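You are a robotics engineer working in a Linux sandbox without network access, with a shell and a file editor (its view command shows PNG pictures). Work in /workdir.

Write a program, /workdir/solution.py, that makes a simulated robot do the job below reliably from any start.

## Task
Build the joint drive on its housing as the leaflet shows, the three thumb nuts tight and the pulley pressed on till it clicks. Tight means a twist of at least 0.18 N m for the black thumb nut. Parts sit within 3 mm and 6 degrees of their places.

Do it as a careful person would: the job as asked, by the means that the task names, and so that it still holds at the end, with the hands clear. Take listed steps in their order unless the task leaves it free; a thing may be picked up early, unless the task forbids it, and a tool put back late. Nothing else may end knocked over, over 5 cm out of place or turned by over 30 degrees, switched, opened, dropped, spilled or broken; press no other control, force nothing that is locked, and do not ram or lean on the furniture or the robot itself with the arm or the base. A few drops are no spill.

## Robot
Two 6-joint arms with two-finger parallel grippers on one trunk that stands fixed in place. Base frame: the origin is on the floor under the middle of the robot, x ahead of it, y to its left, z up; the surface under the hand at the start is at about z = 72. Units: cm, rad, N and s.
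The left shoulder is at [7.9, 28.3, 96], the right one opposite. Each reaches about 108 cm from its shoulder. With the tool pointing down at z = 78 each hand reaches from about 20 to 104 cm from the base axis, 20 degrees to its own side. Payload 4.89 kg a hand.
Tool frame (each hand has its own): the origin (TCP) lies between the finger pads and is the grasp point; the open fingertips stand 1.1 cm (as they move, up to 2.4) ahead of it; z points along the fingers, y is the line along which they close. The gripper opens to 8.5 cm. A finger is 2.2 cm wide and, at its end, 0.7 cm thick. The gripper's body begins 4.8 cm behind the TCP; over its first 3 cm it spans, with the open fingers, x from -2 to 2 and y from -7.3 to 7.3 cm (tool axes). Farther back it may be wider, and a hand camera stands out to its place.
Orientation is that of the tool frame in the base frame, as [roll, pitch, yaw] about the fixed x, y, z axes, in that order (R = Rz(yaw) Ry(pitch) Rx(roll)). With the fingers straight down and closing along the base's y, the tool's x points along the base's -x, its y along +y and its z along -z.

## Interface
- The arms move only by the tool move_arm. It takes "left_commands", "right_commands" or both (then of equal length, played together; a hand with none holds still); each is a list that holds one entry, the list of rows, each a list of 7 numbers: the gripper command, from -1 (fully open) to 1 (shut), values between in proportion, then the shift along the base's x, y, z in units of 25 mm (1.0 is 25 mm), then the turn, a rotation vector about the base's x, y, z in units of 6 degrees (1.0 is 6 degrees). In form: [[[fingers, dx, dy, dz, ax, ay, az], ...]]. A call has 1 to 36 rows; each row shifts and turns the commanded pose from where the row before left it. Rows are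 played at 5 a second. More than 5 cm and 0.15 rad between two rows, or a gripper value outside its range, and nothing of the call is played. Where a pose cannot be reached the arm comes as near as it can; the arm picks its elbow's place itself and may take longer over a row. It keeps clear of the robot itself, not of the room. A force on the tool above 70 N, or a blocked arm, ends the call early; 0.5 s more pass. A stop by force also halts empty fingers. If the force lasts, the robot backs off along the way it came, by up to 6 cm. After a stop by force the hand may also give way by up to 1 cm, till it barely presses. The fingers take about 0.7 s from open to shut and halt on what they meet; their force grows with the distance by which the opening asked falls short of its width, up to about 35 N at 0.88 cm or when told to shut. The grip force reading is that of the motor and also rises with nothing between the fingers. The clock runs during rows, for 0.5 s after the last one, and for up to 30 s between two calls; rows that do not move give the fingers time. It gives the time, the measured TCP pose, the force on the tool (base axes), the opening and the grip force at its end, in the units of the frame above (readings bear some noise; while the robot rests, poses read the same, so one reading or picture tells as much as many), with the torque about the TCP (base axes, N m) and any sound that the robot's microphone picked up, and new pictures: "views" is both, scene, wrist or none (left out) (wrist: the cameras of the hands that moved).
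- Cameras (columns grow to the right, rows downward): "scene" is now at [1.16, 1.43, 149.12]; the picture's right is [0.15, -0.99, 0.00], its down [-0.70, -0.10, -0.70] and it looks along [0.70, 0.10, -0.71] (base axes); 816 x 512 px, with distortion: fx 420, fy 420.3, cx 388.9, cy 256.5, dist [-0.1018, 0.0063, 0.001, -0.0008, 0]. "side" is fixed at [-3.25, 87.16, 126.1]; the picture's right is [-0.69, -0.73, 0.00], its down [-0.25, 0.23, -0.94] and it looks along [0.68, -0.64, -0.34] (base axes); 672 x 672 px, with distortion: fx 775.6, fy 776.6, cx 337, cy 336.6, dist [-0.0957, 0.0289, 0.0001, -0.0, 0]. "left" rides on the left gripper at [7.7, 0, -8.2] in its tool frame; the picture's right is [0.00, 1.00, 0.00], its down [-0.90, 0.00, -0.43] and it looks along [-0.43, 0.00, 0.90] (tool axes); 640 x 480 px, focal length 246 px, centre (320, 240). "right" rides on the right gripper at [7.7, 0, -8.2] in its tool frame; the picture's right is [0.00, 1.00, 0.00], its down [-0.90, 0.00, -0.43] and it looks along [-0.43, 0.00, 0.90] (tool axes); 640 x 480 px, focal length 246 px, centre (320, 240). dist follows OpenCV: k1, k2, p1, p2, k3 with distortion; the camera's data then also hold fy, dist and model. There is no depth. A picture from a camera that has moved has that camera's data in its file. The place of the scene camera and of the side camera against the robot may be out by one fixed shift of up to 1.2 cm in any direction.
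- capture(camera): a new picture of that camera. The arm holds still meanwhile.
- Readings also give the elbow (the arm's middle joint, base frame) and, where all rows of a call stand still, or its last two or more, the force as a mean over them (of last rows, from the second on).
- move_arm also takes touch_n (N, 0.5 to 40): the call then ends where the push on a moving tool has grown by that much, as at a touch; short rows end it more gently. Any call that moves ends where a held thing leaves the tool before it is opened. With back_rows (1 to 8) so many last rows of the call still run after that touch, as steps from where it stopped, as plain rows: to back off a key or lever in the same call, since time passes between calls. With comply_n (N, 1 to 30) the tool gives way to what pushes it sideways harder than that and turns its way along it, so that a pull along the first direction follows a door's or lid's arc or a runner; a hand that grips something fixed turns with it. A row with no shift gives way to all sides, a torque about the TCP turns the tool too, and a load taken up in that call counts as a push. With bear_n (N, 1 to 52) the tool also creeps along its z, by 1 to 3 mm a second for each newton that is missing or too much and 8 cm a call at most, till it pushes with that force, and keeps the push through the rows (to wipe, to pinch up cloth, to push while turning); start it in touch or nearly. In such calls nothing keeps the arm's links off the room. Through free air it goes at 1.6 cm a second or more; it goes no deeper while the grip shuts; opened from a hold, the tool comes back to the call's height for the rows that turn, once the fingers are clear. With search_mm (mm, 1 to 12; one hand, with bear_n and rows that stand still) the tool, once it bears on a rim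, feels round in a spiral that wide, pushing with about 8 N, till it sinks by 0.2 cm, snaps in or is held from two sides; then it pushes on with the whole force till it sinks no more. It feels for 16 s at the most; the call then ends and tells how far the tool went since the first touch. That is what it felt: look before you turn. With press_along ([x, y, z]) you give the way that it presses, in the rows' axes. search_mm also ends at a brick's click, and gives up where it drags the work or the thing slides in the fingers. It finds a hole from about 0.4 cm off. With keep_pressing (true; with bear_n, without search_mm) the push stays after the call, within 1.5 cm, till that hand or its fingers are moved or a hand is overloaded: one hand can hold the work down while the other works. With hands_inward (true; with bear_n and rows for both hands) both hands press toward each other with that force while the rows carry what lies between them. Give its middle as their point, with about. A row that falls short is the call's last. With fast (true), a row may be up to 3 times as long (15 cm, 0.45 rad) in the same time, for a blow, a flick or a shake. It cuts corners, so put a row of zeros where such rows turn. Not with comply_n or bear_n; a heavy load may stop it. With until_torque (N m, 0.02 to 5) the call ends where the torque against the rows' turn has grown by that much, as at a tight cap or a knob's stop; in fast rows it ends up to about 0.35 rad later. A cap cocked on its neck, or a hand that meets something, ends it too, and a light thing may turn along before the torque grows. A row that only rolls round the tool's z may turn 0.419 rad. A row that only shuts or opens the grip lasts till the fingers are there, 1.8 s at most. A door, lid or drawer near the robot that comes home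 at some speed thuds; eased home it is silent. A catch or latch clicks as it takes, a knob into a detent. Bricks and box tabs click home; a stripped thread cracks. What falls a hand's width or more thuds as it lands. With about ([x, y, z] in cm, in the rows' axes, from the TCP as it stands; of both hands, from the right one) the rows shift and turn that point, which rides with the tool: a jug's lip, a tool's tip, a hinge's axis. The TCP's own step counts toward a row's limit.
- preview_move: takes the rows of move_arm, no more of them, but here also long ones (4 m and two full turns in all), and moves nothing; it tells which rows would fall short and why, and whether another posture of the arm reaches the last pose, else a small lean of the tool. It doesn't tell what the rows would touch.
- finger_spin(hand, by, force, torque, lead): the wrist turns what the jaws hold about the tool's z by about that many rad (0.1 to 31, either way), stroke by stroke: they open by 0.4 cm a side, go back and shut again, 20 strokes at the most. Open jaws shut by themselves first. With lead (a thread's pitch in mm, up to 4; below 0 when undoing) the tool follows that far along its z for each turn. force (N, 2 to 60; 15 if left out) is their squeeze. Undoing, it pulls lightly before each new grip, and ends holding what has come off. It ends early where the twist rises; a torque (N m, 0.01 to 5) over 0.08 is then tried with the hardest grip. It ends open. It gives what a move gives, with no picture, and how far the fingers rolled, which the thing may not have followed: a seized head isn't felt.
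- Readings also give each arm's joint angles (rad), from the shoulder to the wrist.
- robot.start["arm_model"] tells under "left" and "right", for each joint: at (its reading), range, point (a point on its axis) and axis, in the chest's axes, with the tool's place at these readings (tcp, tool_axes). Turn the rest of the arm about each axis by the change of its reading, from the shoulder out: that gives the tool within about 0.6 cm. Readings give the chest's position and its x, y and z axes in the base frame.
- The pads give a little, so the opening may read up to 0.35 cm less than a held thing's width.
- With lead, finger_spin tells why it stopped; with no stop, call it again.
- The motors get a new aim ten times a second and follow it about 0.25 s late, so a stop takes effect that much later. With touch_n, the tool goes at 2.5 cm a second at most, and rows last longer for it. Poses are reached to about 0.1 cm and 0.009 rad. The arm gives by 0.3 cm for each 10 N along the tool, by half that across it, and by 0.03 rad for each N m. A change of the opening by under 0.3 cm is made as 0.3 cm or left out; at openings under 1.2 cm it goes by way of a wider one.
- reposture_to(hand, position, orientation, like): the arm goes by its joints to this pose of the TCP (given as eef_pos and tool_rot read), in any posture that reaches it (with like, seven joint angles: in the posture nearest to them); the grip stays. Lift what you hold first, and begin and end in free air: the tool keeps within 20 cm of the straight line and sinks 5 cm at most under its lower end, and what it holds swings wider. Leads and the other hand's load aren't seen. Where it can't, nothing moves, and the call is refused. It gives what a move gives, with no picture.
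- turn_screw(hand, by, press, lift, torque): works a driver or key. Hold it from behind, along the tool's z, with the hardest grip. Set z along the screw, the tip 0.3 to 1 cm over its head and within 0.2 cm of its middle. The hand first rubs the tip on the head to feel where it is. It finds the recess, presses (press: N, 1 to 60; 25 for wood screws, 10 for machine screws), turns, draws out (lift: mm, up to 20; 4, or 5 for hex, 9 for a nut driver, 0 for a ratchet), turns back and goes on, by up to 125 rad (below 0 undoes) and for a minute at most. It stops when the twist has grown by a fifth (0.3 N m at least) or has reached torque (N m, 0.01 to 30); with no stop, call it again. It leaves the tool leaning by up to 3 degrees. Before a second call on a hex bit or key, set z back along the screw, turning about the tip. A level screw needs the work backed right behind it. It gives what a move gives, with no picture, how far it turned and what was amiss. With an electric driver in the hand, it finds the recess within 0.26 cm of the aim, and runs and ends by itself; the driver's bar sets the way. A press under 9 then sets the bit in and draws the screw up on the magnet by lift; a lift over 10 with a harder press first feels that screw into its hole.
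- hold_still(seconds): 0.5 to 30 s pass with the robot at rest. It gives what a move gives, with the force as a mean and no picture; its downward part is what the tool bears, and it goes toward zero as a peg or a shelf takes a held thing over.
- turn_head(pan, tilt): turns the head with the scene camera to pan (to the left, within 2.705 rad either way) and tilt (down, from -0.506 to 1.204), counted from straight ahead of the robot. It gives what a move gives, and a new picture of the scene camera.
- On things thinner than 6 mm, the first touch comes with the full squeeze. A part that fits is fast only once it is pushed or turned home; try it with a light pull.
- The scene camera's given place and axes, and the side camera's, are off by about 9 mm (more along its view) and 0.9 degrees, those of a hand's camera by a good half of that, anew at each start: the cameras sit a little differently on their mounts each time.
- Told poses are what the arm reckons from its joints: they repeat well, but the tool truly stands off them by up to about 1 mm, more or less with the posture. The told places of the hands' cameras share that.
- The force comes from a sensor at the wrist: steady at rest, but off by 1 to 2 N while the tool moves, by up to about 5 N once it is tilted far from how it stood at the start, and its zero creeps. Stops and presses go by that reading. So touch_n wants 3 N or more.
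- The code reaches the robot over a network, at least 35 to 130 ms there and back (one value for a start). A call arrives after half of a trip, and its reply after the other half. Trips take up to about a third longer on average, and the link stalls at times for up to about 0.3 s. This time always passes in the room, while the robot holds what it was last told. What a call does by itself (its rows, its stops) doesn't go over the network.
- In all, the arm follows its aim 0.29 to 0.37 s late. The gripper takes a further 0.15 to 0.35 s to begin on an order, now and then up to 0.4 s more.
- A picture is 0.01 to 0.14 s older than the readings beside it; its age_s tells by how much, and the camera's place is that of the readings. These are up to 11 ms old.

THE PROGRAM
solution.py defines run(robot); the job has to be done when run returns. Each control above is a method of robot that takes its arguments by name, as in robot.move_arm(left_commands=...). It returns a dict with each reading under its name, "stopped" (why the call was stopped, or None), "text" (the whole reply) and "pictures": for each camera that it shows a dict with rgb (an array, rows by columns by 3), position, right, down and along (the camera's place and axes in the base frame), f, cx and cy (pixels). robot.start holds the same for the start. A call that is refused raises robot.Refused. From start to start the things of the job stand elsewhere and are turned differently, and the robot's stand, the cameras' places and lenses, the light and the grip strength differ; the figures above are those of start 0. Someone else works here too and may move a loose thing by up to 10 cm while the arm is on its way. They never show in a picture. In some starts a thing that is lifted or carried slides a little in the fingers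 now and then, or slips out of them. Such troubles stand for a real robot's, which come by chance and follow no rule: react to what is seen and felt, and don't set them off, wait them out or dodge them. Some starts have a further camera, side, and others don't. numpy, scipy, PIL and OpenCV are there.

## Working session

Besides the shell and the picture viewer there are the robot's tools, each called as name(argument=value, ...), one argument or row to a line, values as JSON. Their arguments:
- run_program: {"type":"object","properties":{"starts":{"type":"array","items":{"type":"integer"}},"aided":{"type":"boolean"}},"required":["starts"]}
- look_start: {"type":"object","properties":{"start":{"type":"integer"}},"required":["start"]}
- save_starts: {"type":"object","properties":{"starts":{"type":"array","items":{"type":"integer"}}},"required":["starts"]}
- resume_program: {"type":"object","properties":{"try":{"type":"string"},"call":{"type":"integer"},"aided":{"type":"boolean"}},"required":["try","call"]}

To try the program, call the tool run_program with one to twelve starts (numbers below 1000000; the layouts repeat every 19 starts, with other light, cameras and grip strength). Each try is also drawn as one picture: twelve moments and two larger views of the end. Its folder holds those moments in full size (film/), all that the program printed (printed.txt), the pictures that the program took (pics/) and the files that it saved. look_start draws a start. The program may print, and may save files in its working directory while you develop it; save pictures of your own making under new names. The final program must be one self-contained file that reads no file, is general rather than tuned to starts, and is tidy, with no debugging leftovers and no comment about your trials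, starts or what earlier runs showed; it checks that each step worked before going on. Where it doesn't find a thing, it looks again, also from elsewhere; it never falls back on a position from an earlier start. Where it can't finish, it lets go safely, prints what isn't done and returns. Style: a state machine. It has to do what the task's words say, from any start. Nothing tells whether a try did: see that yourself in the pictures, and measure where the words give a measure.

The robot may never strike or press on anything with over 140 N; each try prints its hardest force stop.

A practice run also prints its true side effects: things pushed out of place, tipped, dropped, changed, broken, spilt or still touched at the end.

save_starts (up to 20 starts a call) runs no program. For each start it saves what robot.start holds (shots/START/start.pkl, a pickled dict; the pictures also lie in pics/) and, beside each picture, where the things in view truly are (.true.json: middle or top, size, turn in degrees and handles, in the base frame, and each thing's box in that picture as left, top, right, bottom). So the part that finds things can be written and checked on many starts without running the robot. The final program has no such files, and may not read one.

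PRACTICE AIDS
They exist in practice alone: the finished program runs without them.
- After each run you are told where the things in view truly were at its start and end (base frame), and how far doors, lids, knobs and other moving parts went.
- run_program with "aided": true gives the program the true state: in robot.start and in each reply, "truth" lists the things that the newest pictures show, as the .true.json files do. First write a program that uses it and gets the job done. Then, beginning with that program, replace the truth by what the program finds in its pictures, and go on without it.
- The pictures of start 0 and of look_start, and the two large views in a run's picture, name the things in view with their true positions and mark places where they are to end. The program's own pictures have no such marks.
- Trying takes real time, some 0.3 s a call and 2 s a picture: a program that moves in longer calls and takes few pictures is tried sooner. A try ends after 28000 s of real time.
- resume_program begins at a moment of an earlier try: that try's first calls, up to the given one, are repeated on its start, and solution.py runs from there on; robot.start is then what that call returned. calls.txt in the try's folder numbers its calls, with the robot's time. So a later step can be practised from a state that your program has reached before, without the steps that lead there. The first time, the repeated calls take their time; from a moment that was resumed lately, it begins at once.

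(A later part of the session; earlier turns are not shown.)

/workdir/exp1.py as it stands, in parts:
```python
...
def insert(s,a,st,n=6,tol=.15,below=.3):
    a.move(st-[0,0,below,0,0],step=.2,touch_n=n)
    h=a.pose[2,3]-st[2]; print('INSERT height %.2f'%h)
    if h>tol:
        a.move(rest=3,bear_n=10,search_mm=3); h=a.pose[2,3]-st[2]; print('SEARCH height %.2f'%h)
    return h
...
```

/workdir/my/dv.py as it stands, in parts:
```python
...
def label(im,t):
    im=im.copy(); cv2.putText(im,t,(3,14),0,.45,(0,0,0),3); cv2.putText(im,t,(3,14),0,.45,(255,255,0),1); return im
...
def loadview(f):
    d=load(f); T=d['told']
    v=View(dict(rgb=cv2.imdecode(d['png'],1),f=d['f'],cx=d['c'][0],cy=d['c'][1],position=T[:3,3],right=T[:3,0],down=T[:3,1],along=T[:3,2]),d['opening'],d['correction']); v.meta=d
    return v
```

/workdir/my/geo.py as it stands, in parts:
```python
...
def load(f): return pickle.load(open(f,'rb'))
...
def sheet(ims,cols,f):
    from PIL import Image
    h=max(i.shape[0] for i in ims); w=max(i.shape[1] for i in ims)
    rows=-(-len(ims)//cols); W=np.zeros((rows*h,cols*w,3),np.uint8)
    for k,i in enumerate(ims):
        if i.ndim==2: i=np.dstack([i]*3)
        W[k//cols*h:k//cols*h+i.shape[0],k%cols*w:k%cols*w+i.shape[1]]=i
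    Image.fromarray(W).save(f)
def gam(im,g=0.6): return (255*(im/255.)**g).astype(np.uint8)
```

View /workdir/my/a.png

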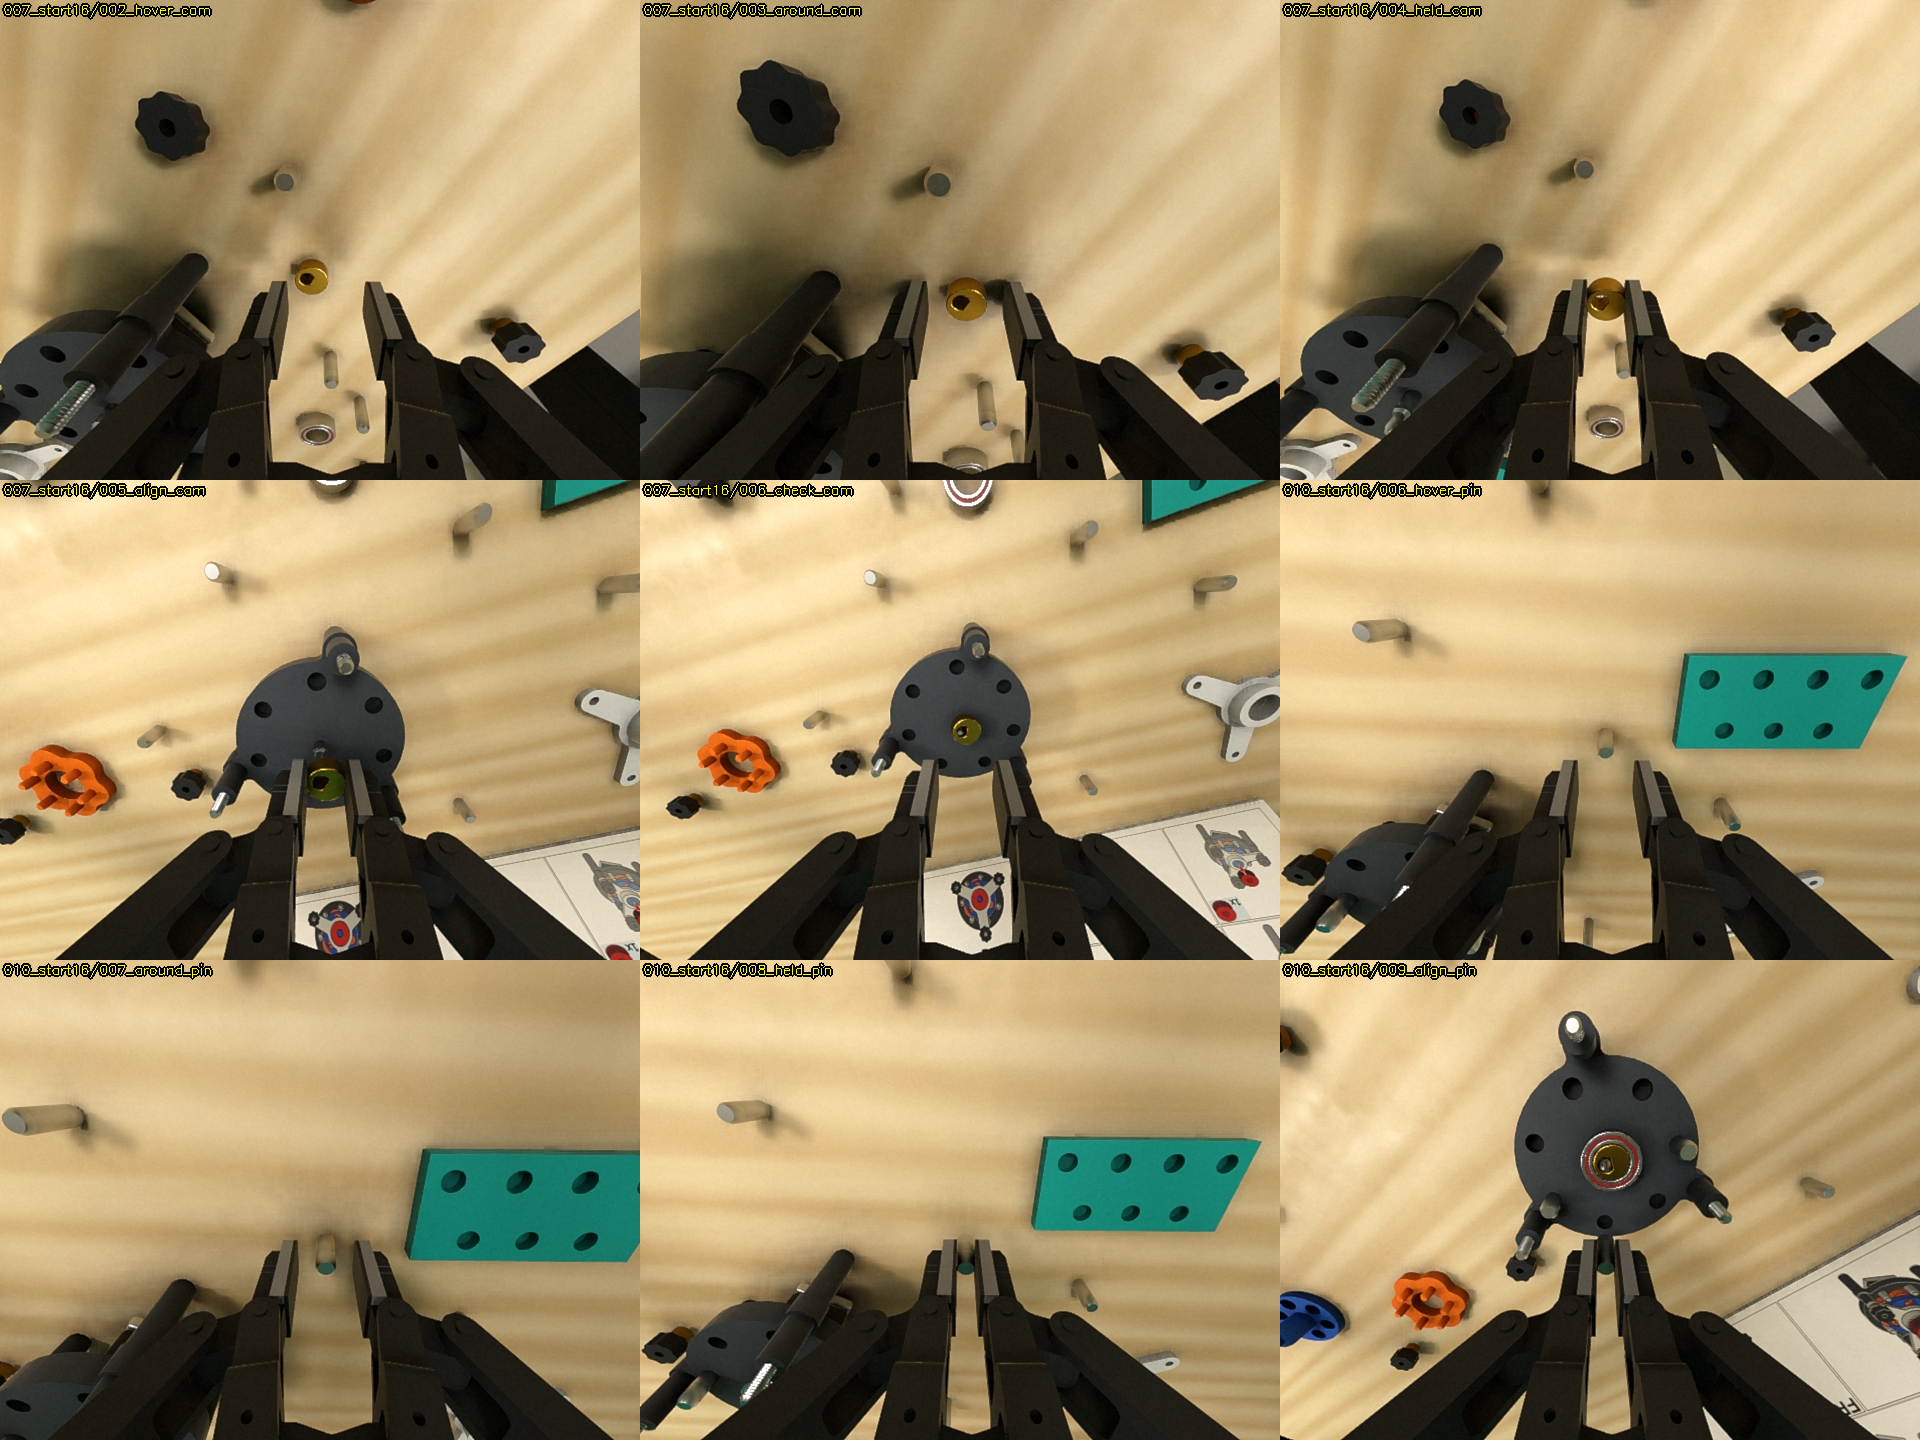

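View /workdir/my/b.png

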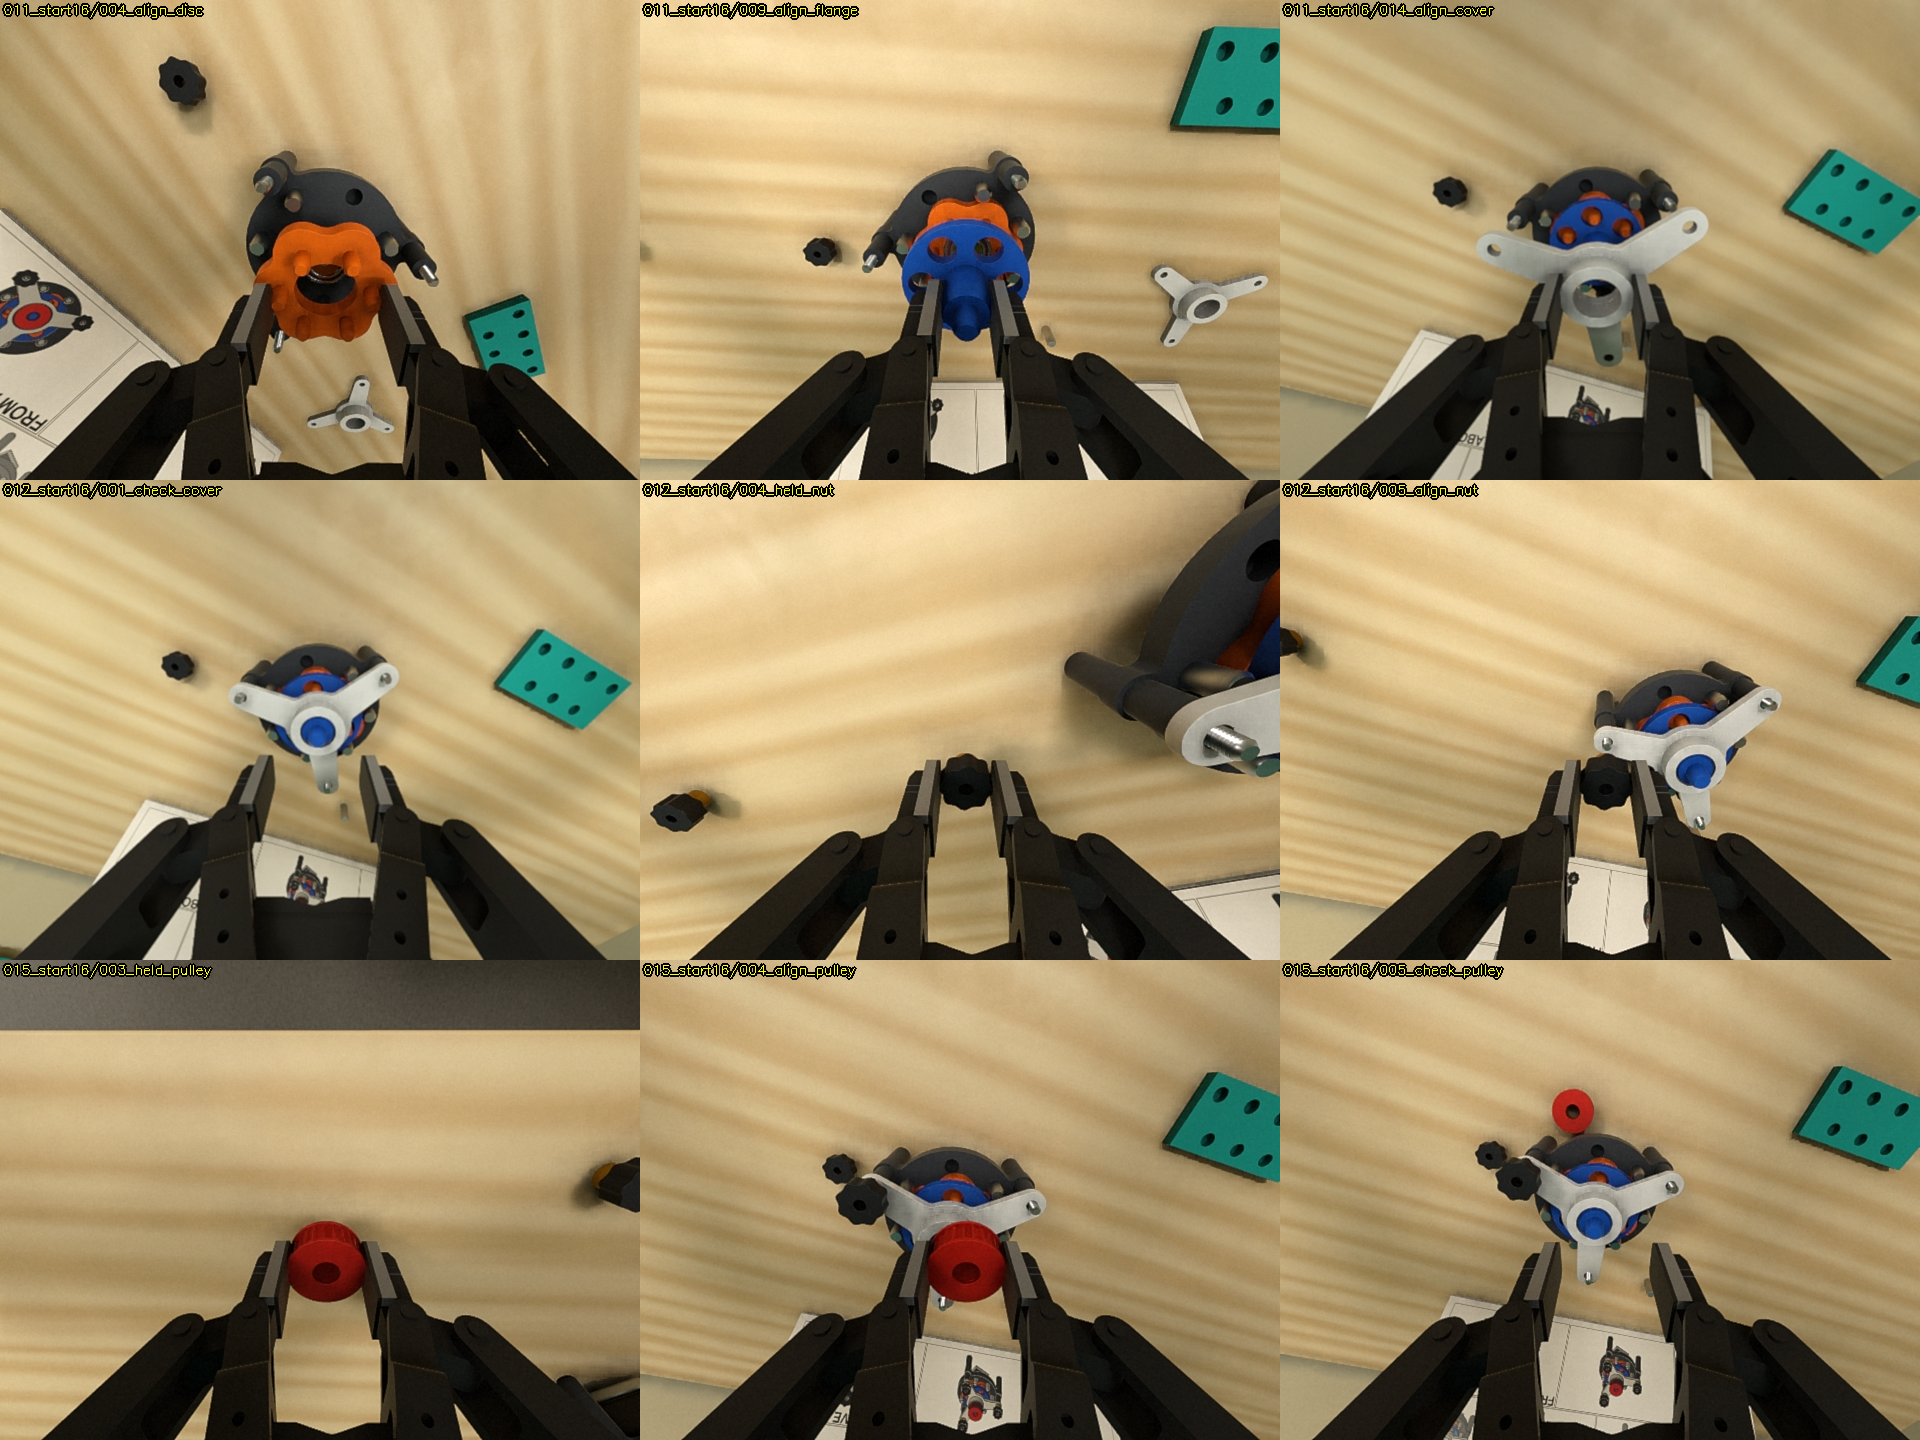

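```bash
cd /workdir; ls shots/0/pics; python3 - <<'E'
import json,glob,numpy as np,pickle
N={'pin holder':'rack','drive housing':'housing','brass cam':'cam','ball bearing':'bearing','orange lobed disc':'disc','steel pin':'pin','blue output flange':'flange','white cover':'cover','black thumb nut':'nut','red pulley':'pulley','leaflet':'leaflet'}
import cv2
ims=[]
allT={}
for s in range(19):
    T=[]
    for f in glob.glob(f'shots/{s}/pics/*.true.json'):
        d=json.load(open(f)); d=d if isinstance(d,list) else d.get('things',d)
        for t in d:
            if not any(u['name']==t['name'] and np.linalg.norm(np.array(u['centre'])-t['centre'])<.3 for u in T): T.append(t)
    allT[s]=T
    h=[t for t in T if t['name']=='drive housing'][0]; c=np.array(h['centre'][:2])
    dl,dr=np.linalg.norm(c-[6,42]),np.linalg.norm(c-[6,-42])
    only=[]
    for t in T:
        if N.get(t['name']) in ('rack','leaflet','housing',None): continue
        p=np.array(t['centre'][:2]); l,r=np.linalg.norm(p-[6,42])<92,np.linalg.norm(p-[6,-42])<92
        only.append('B' if l and r else 'L' if l else 'R' if r else '-')
    print(s,c,'%.1f %.1f'%(dl,dr),len(only),''.join(sorted(only)),[ (t['centre'],t['yaw']) for t in T if t['name']=='leaflet'])
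    im=np.full((330,480,3),255,np.uint8); P=lambda p:(int(240-p[1]*4),int(330-(p[0]-40)*4))
    for b in ([6,42],[6,-42]): cv2.circle(im,P(b),int(92.5*4),(200,200,200),1); cv2.circle(im,P(b),int(85.8*4),(150,220,150),1)
    R=dict(housing=6.4,cam=1,bearing=1.6,disc=3.8,pin=.5,flange=3.4,cover=6.5,nut=1.3,pulley=1.8,rack=5,leaflet=1)
    for t in T:
        k=N.get(t['name'])
        if k: cv2.circle(im,P(t['centre']),int(R[k]*4),(0,0,0),-1 if k in('housing','pin') else 1); cv2.putText(im,k[:3] if k!='pin' else '',P(t['centre']),0,.35,(255,0,0),1)
    cv2.putText(im,str(s),(5,15),0,.5,(0,0,255),1); ims.append(im)
pickle.dump(allT,open('my/layouts.pkl','wb'))
import sys; sys.path.insert(0,'my'); from geo import sheet
sheet(ims,4,'my/a.png'); print(allT[0][0])
E
```

```text
000_left.json
000_left.png
000_left.true.json
000_right.json
000_right.png
000_right.true.json
000_scene.json
000_scene.png
000_scene.true.json
000_side.json
000_side.png
000_side.true.json
0 [80.3  8.4] 81.5 89.8 15 ---BBBBLLLLLRRR []
1 [76.9 -1.6] 83.2 81.6 15 -BBBBBBBLRRRRRR []
2 [ 74.6 -10.5] 86.4 75.5 15 BBBBBBBBLLLLRRR []
3 [70.1 -7.2] 80.8 72.9 15 ----BBBBBLLLRRR []
4 [81.7  5.5] 84.0 89.4 15 --BBBBBBBLLLLLR []
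5 [74.9 10. ] 76.0 86.3 15 BBBBBBLLLLLLLRR []
6 [ 82.6 -15.3] 95.7 81.1 15 BBBBBBBBLLLRRRR []
7 [76.7  4.3] 80.1 84.5 15 -BBBBBBBBBLLLLR []
8 [94.1  7.2] 94.7 100.9 15 BBBBBLLLLLLRRRR []
9 [76.1  7.8] 78.0 86.0 15 --BBBBBBBBBLLRR []
10 [64.9 -6.1] 76.0 69.0 15 --BBBLLLRRRRRRR []
11 [71.5 16.8] 70.2 88.0 15 BBBBBBBBBLLLLLL []
12 [82.3  5.3] 84.7 89.8 15 BBBBBBBBBLLLRRR []
13 [77.9  7.6] 79.7 87.3 15 BBBBBBBLLLLLRRR []
14 [82.4 -1.2] 87.8 86.6 15 -BBBBBBBBLLRRRR []
15 [73.6 -4.7] 82.2 77.2 15 -BBBBBBBBBLRRRR []
16 [80.8 -1.4] 86.5 85.1 15 BBBBBBBLLRRRRRR []
17 [77.1  5.8] 79.8 85.7 15 -BBBBBBLLLLLLRR []
18 [79.9  5. ] 82.6 87.6 15 --BBBBBBLLLLRRR []
{'name': 'drive housing', 'centre': [80.3, 8.4, 76.6], 'size': [11.7, 11.7, 9.2], 'yaw': 123.0, 'tilt': 0, 'foot_top_z': [72.0, 81.2], 'box': [303, 343, 375, 421]}
```

View /workdir/my/a.png

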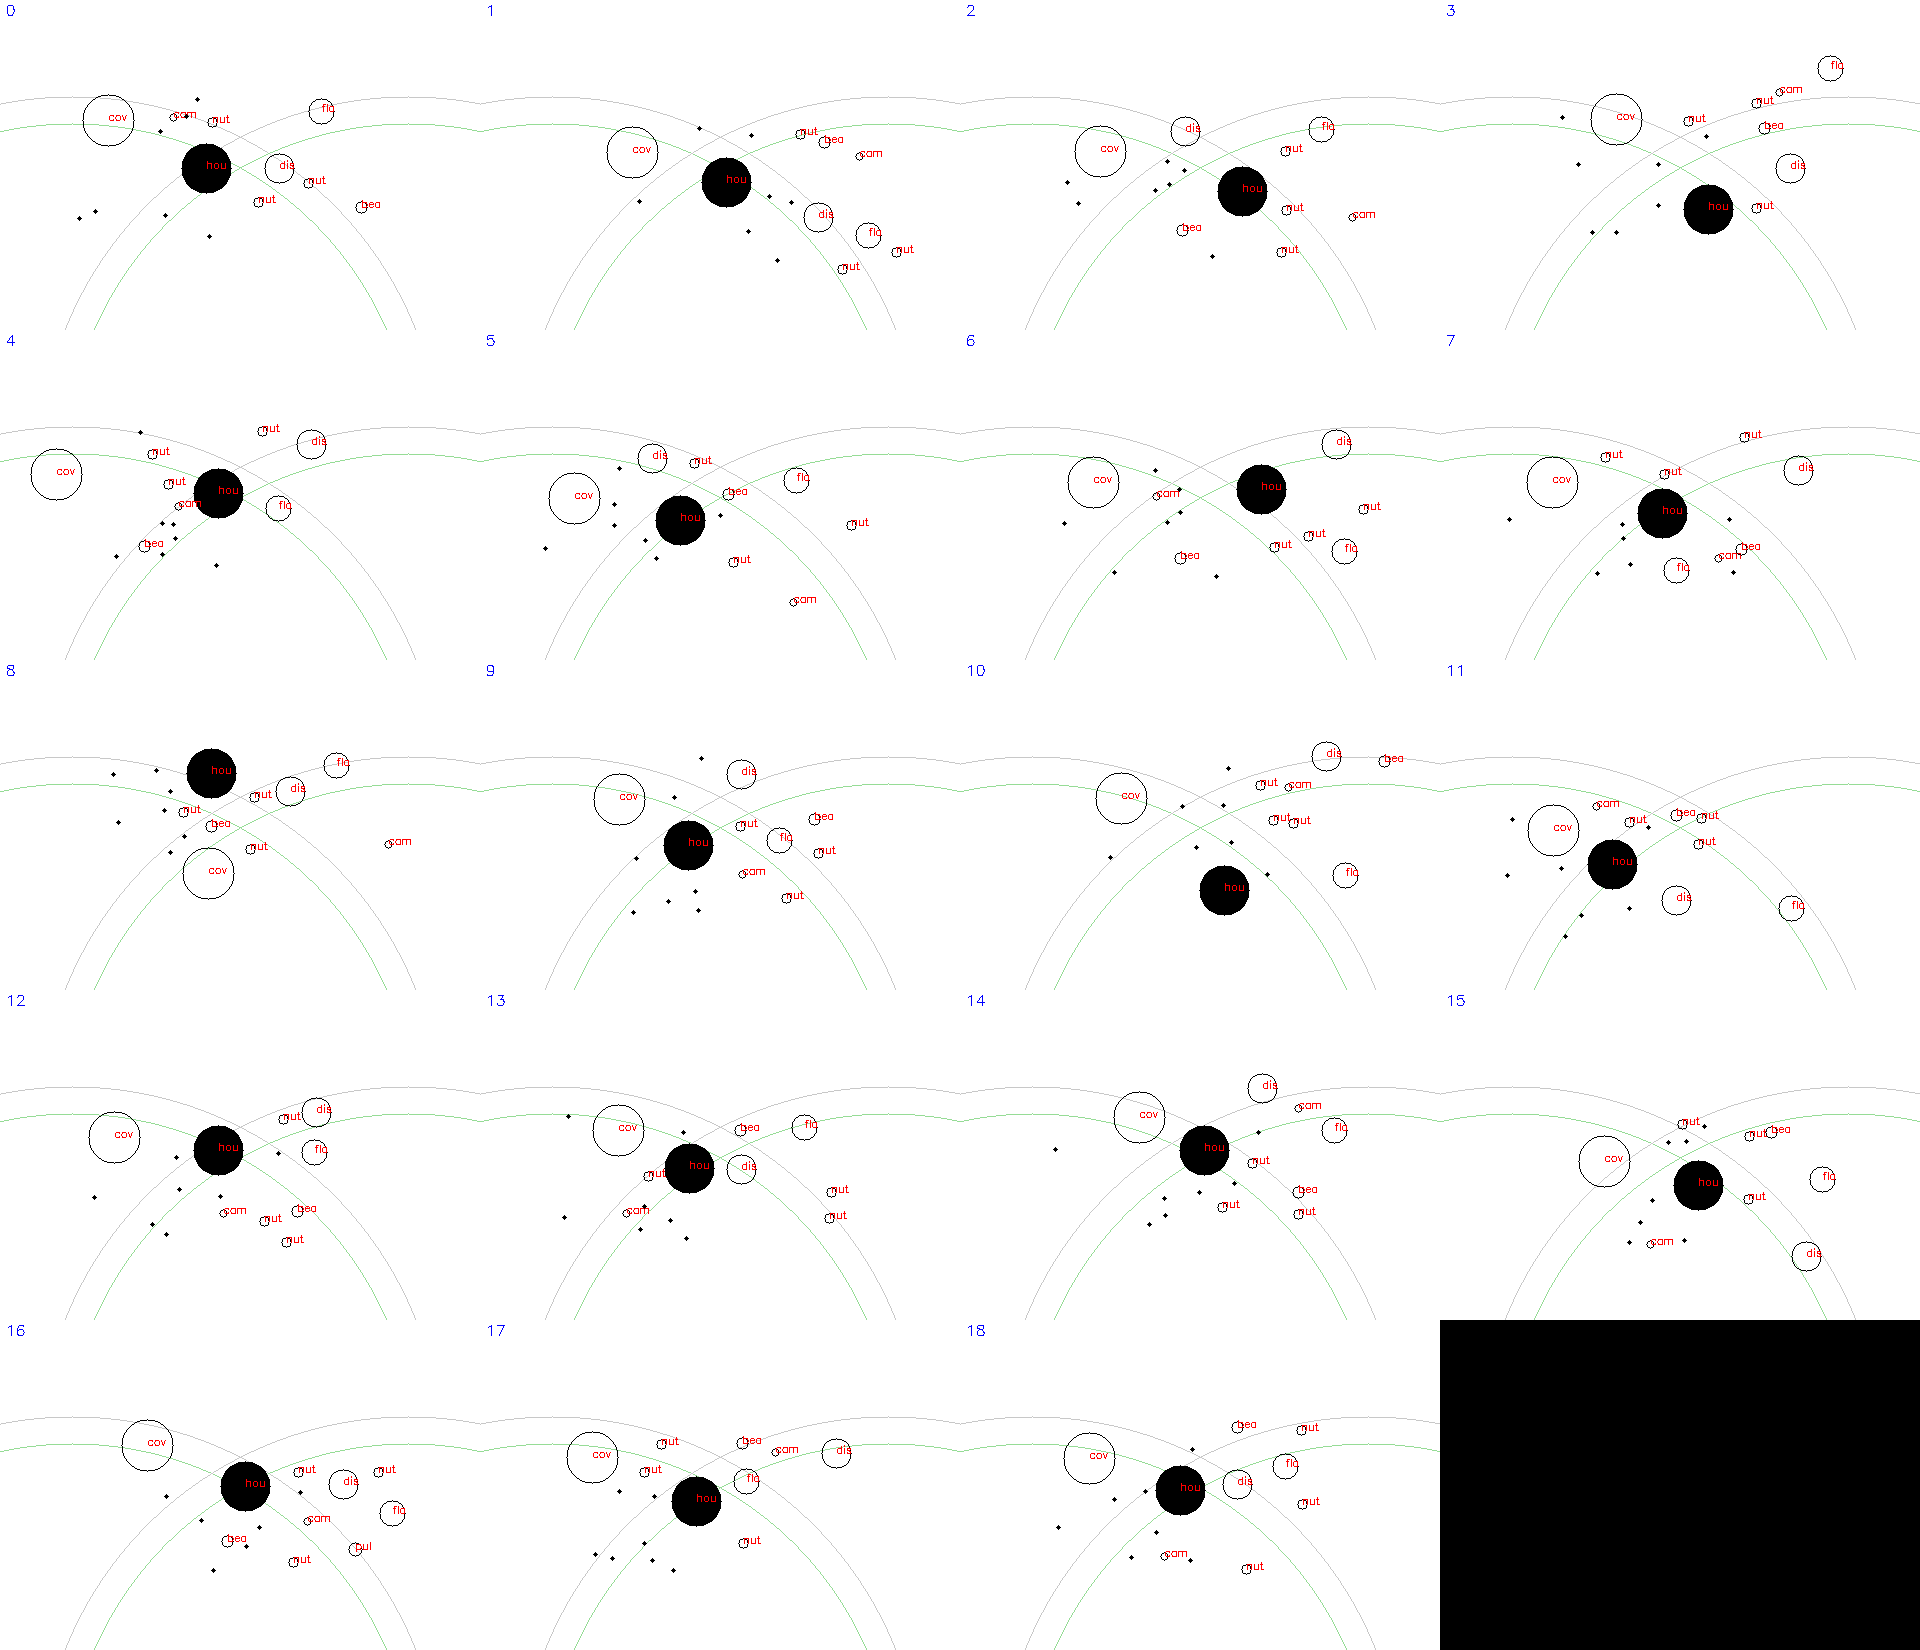

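```bash
cd /workdir; python3 - <<'E'
import sys; sys.path.insert(0,'my')
from dv import *
def crop(f,c,half=30,size=380):
    v=loadview('runs/'+f+'.vw'); k=size/2/half
    M=np.array([[k,0,size/2-k*c[0]],[0,k,size/2-k*c[1]]])
    return label(gam(np.clip(cv2.warpAffine(v.rgb,M,(size,size),flags=cv2.INTER_CUBIC),0,255),.75),f)
ims=[crop('007_start16/002_hover_cam',(311,276)),crop('007_start16/003_around_cam',(326,299)),crop('007_start16/004_held_cam',(326,299)),crop('007_start16/005_align_cam',(326,299)),crop('007_start16/006_check_cam',(326,251)),
crop('007_start16/002_hover_cam',(283,181)),crop('007_start16/003_around_cam',(297,183)),crop('010_start16/007_around_pin',(326,295)),crop('010_start16/008_held_pin',(326,295)),crop('010_start16/009_align_pin',(326,295)),
crop('007_start16/003_around_cam',(148,108),60),crop('012_start16/003_around_nut',(326,300),45),crop('012_start16/004_held_nut',(326,300),45),crop('015_start16/002_around_pulley',(326,300),55),crop('015_start16/003_held_pulley',(326,300),55),
crop('010_start16/009_align_pin',(332,200),45),crop('007_start16/008_around_bearing',(326,300),55),crop('007_start16/009_held_bearing',(326,300),55),crop('012_start16/005_align_nut',(415,285),60),crop('012_start16/005_align_nut',(335,265),35)]
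sheet(ims,5,'my/a.png')
E
```

```text
(no output)
```

View /workdir/my/a.png

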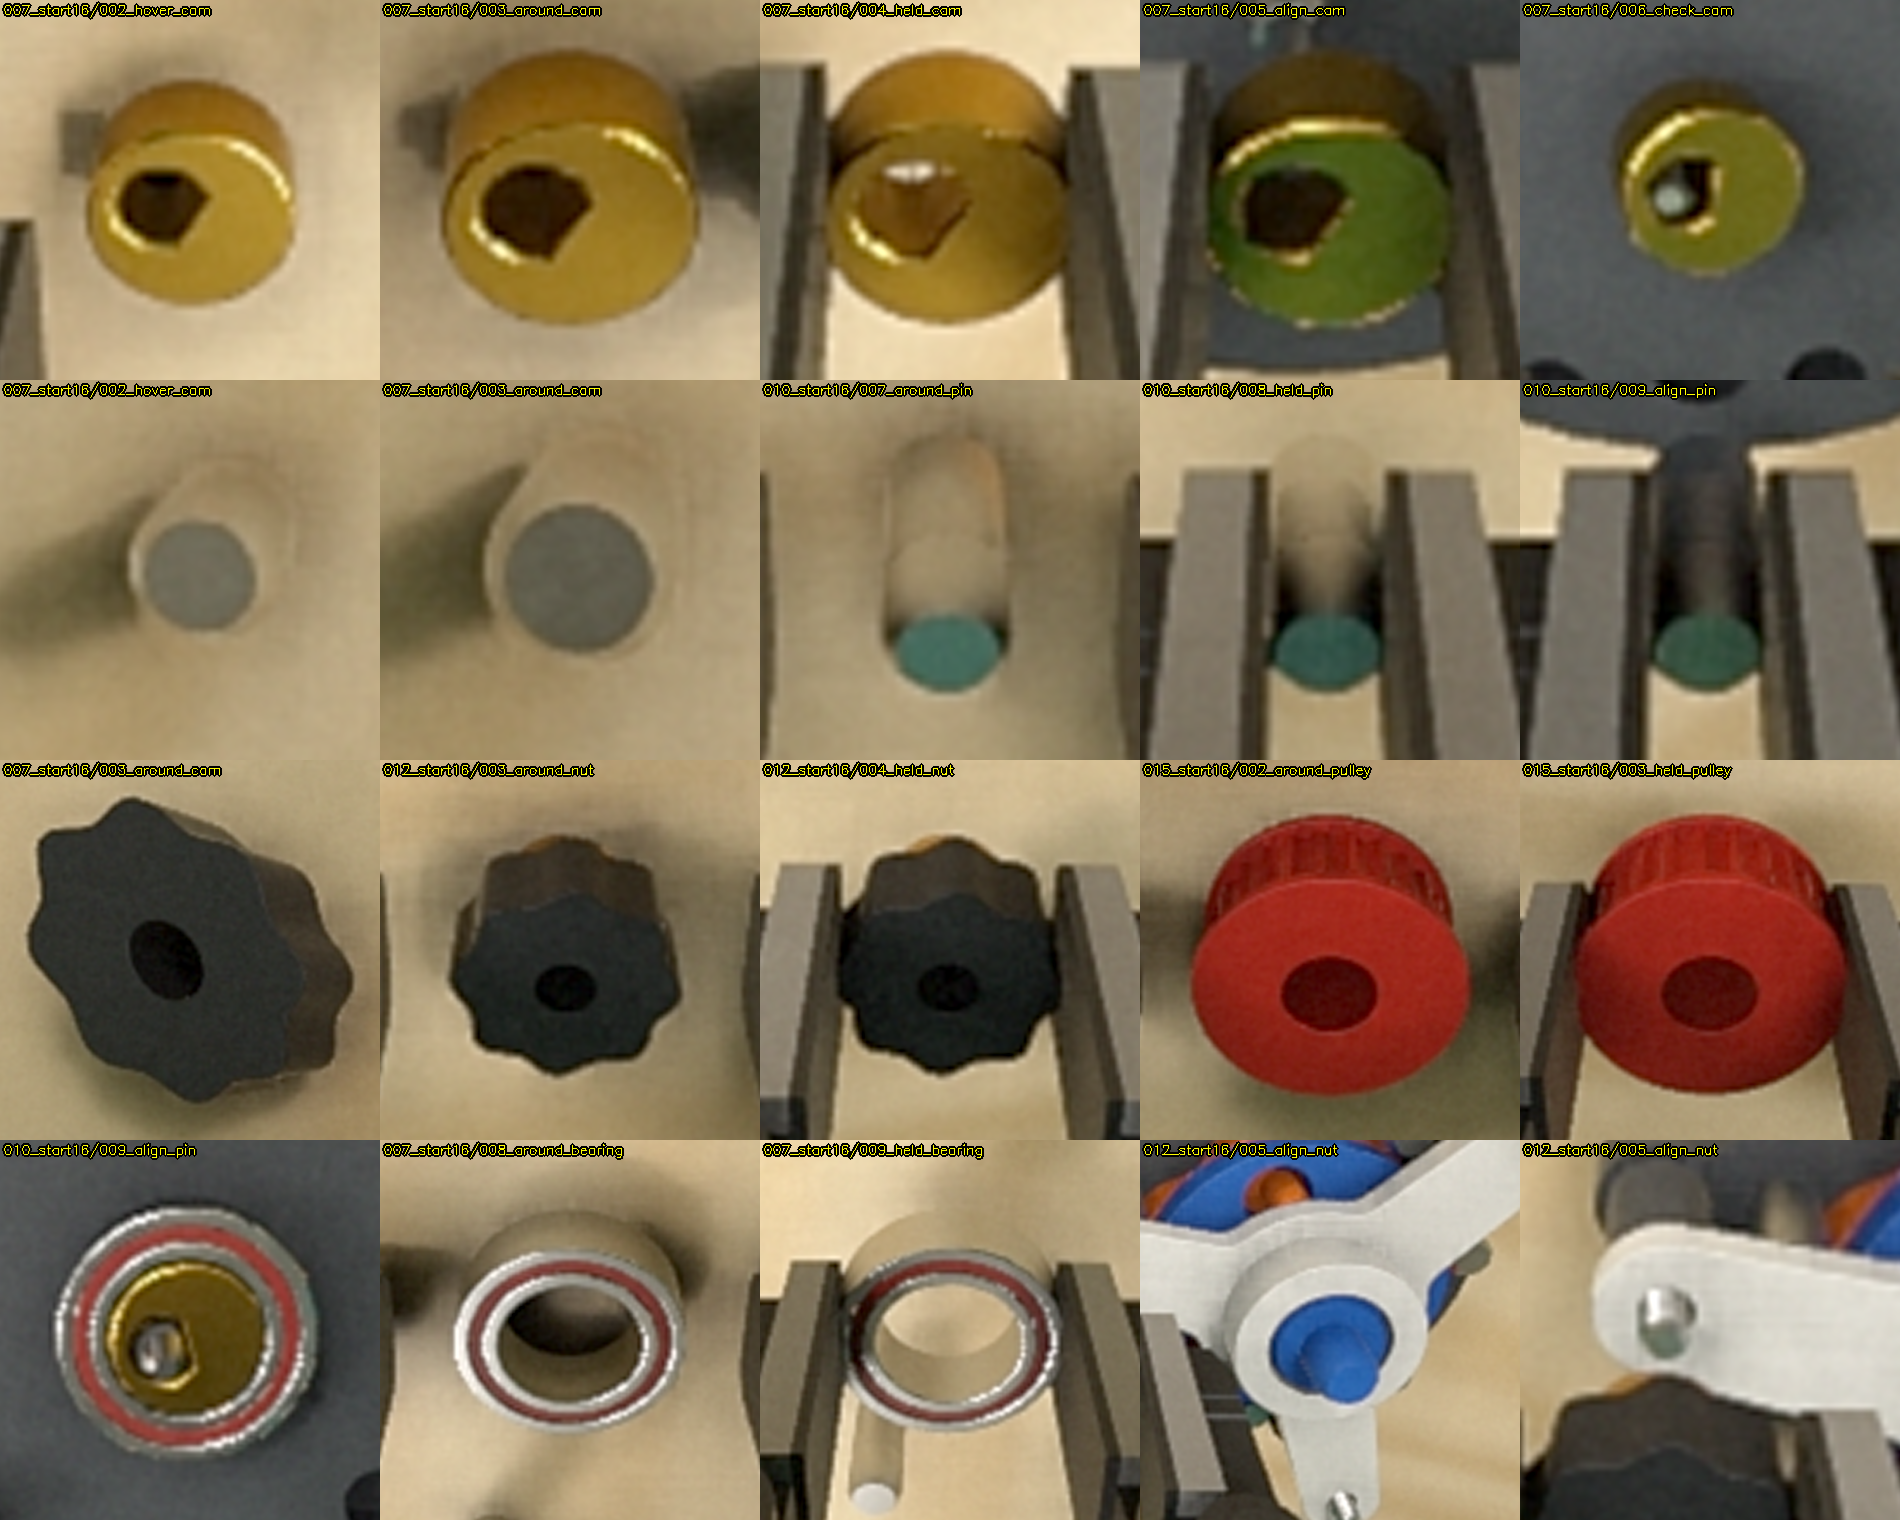

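```bash
cd /workdir; cat > my/c1.py <<'E'
import sys; sys.path.insert(0,'my')
from dv import *
import pickle
L=pickle.load(open('my/layouts.pkl','rb'))
N={'pin holder':'rack','drive housing':'housing','brass cam':'cam','ball bearing':'bearing','orange lobed disc':'disc','steel pin':'pin','blue output flange':'flange','white cover':'cover','black thumb nut':'nut','red pulley':'pulley'}
def woodcol(rgb):
    p=rgb[::4,::4].reshape(-1,3).astype(float); s=p.sum(1)+1
    w=((p[:,0]-p[:,2])/s>.09)&((p[:,0]-p[:,2])/s<.3)&(s>330)
    return np.median(p[w],0),w.mean()
ims=[]
for s in range(19):
    st=load(f'shots/{s}/start.pkl')
    for h in('left','right'):
        p=st['pictures'][h]; print(s,h,*woodcol(p['rgb']),np.round(p['position'],0),end=' | ')
        ims.append(label(cv2.resize(p['rgb'],(320,240),interpolation=cv2.INTER_AREA),f'{s}{h}'))
    print()
sheet(ims[:36],6,'my/a.png')
E
python3 my/c1.py
```

```text
0 left [183. 168. 132.] 0.21520833333333333 [ 57.  37. 114.] | 0 right [205. 184. 142.] 0.2713541666666667 [ 51. -22. 118.] | 
1 left [163. 141. 105.] 0.38067708333333333 [ 45.  19. 111.] | 1 right [188. 164. 122.] 0.50734375 [ 57. -28. 112.] | 
2 left [199. 175. 127.] 0.4039583333333333 [ 48.  21. 110.] | 2 right [206. 183. 131.] 0.43328125 [ 59. -28. 116.] | 
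3 left [164. 149. 111.] 0.2734375 [ 45.  18. 115.] | 3 right [186. 158. 114.] 0.2569270833333333 [ 44. -21. 111.] | 
4 left [168. 149. 109.] 0.31572916666666667 [ 52.  36. 110.] | 4 right [161. 148. 111.] 0.24927083333333333 [ 48.  -9. 117.] | 
5 left [178. 155. 112.] 0.37765625 [ 45.  34. 115.] | 5 right [188. 164. 118.] 0.3818229166666667 [ 46. -15. 115.] | 
6 left [172. 154. 114.] 0.40166666666666667 [ 54.  17. 116.] | 6 right [165. 147. 112.] 0.31 [ 49. -25. 113.] | 
7 left [174. 152. 106.] 0.3077083333333333 [ 47.  34. 112.] | 7 right [156. 137.  98.] 0.28119791666666666 [ 48. -23. 113.] | 
8 left [160. 149. 111.] 0.21588541666666666 [ 42.  25. 111.] | 8 right [182. 165. 123.] 0.4230729166666667 [ 61. -29. 111.] | 
9 left [167. 141. 102.] 0.44505208333333335 [ 60.  33. 112.] | 9 right [178. 152. 109.] 0.300625 [ 44. -21. 109.] | 
10 left [191. 163. 111.] 0.37895833333333334 [ 46.  16. 108.] | 10 right [210. 178. 124.] 0.3463541666666667 [ 47. -30. 111.] | 
11 left [164. 143. 109.] 0.36463541666666666 [ 55.  50. 112.] | 11 right [164. 148. 112.] 0.3491666666666667 [ 48.  -8. 113.] | 
12 left [176. 164. 117.] 0.41473958333333333 [ 59.  29. 116.] | 12 right [208. 188. 132.] 0.35088541666666667 [ 51. -26. 116.] | 
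13 left [172. 152. 112.] 0.4014583333333333 [ 53.  38. 117.] | 13 right [214. 192. 143.] 0.32645833333333335 [ 47. -14. 117.] | 
14 left [187. 163. 116.] 0.34890625 [ 44.  23. 115.] | 14 right [189. 169. 123.] 0.27270833333333333 [ 46. -27. 111.] | 
15 left [150. 127.  92.] 0.21807291666666667 [ 53.  16. 110.] | 15 right [155. 131.  94.] 0.24072916666666666 [ 44. -22. 115.] | 
16 left [189. 167. 118.] 0.5299479166666666 [ 60.  26. 110.] | 16 right [227. 198. 141.] 0.4352083333333333 [ 53. -29. 107.] | 
17 left [151. 132.  97.] 0.2771354166666667 [ 58.  42. 108.] | 17 right [166. 148. 110.] 0.35546875 [ 53. -22. 111.] | 
18 left [170. 152. 119.] 0.4372916666666667 [ 58.  26. 109.] | 18 right [165. 143. 110.] 0.36651041666666667 [ 56. -22. 109.] | 
```

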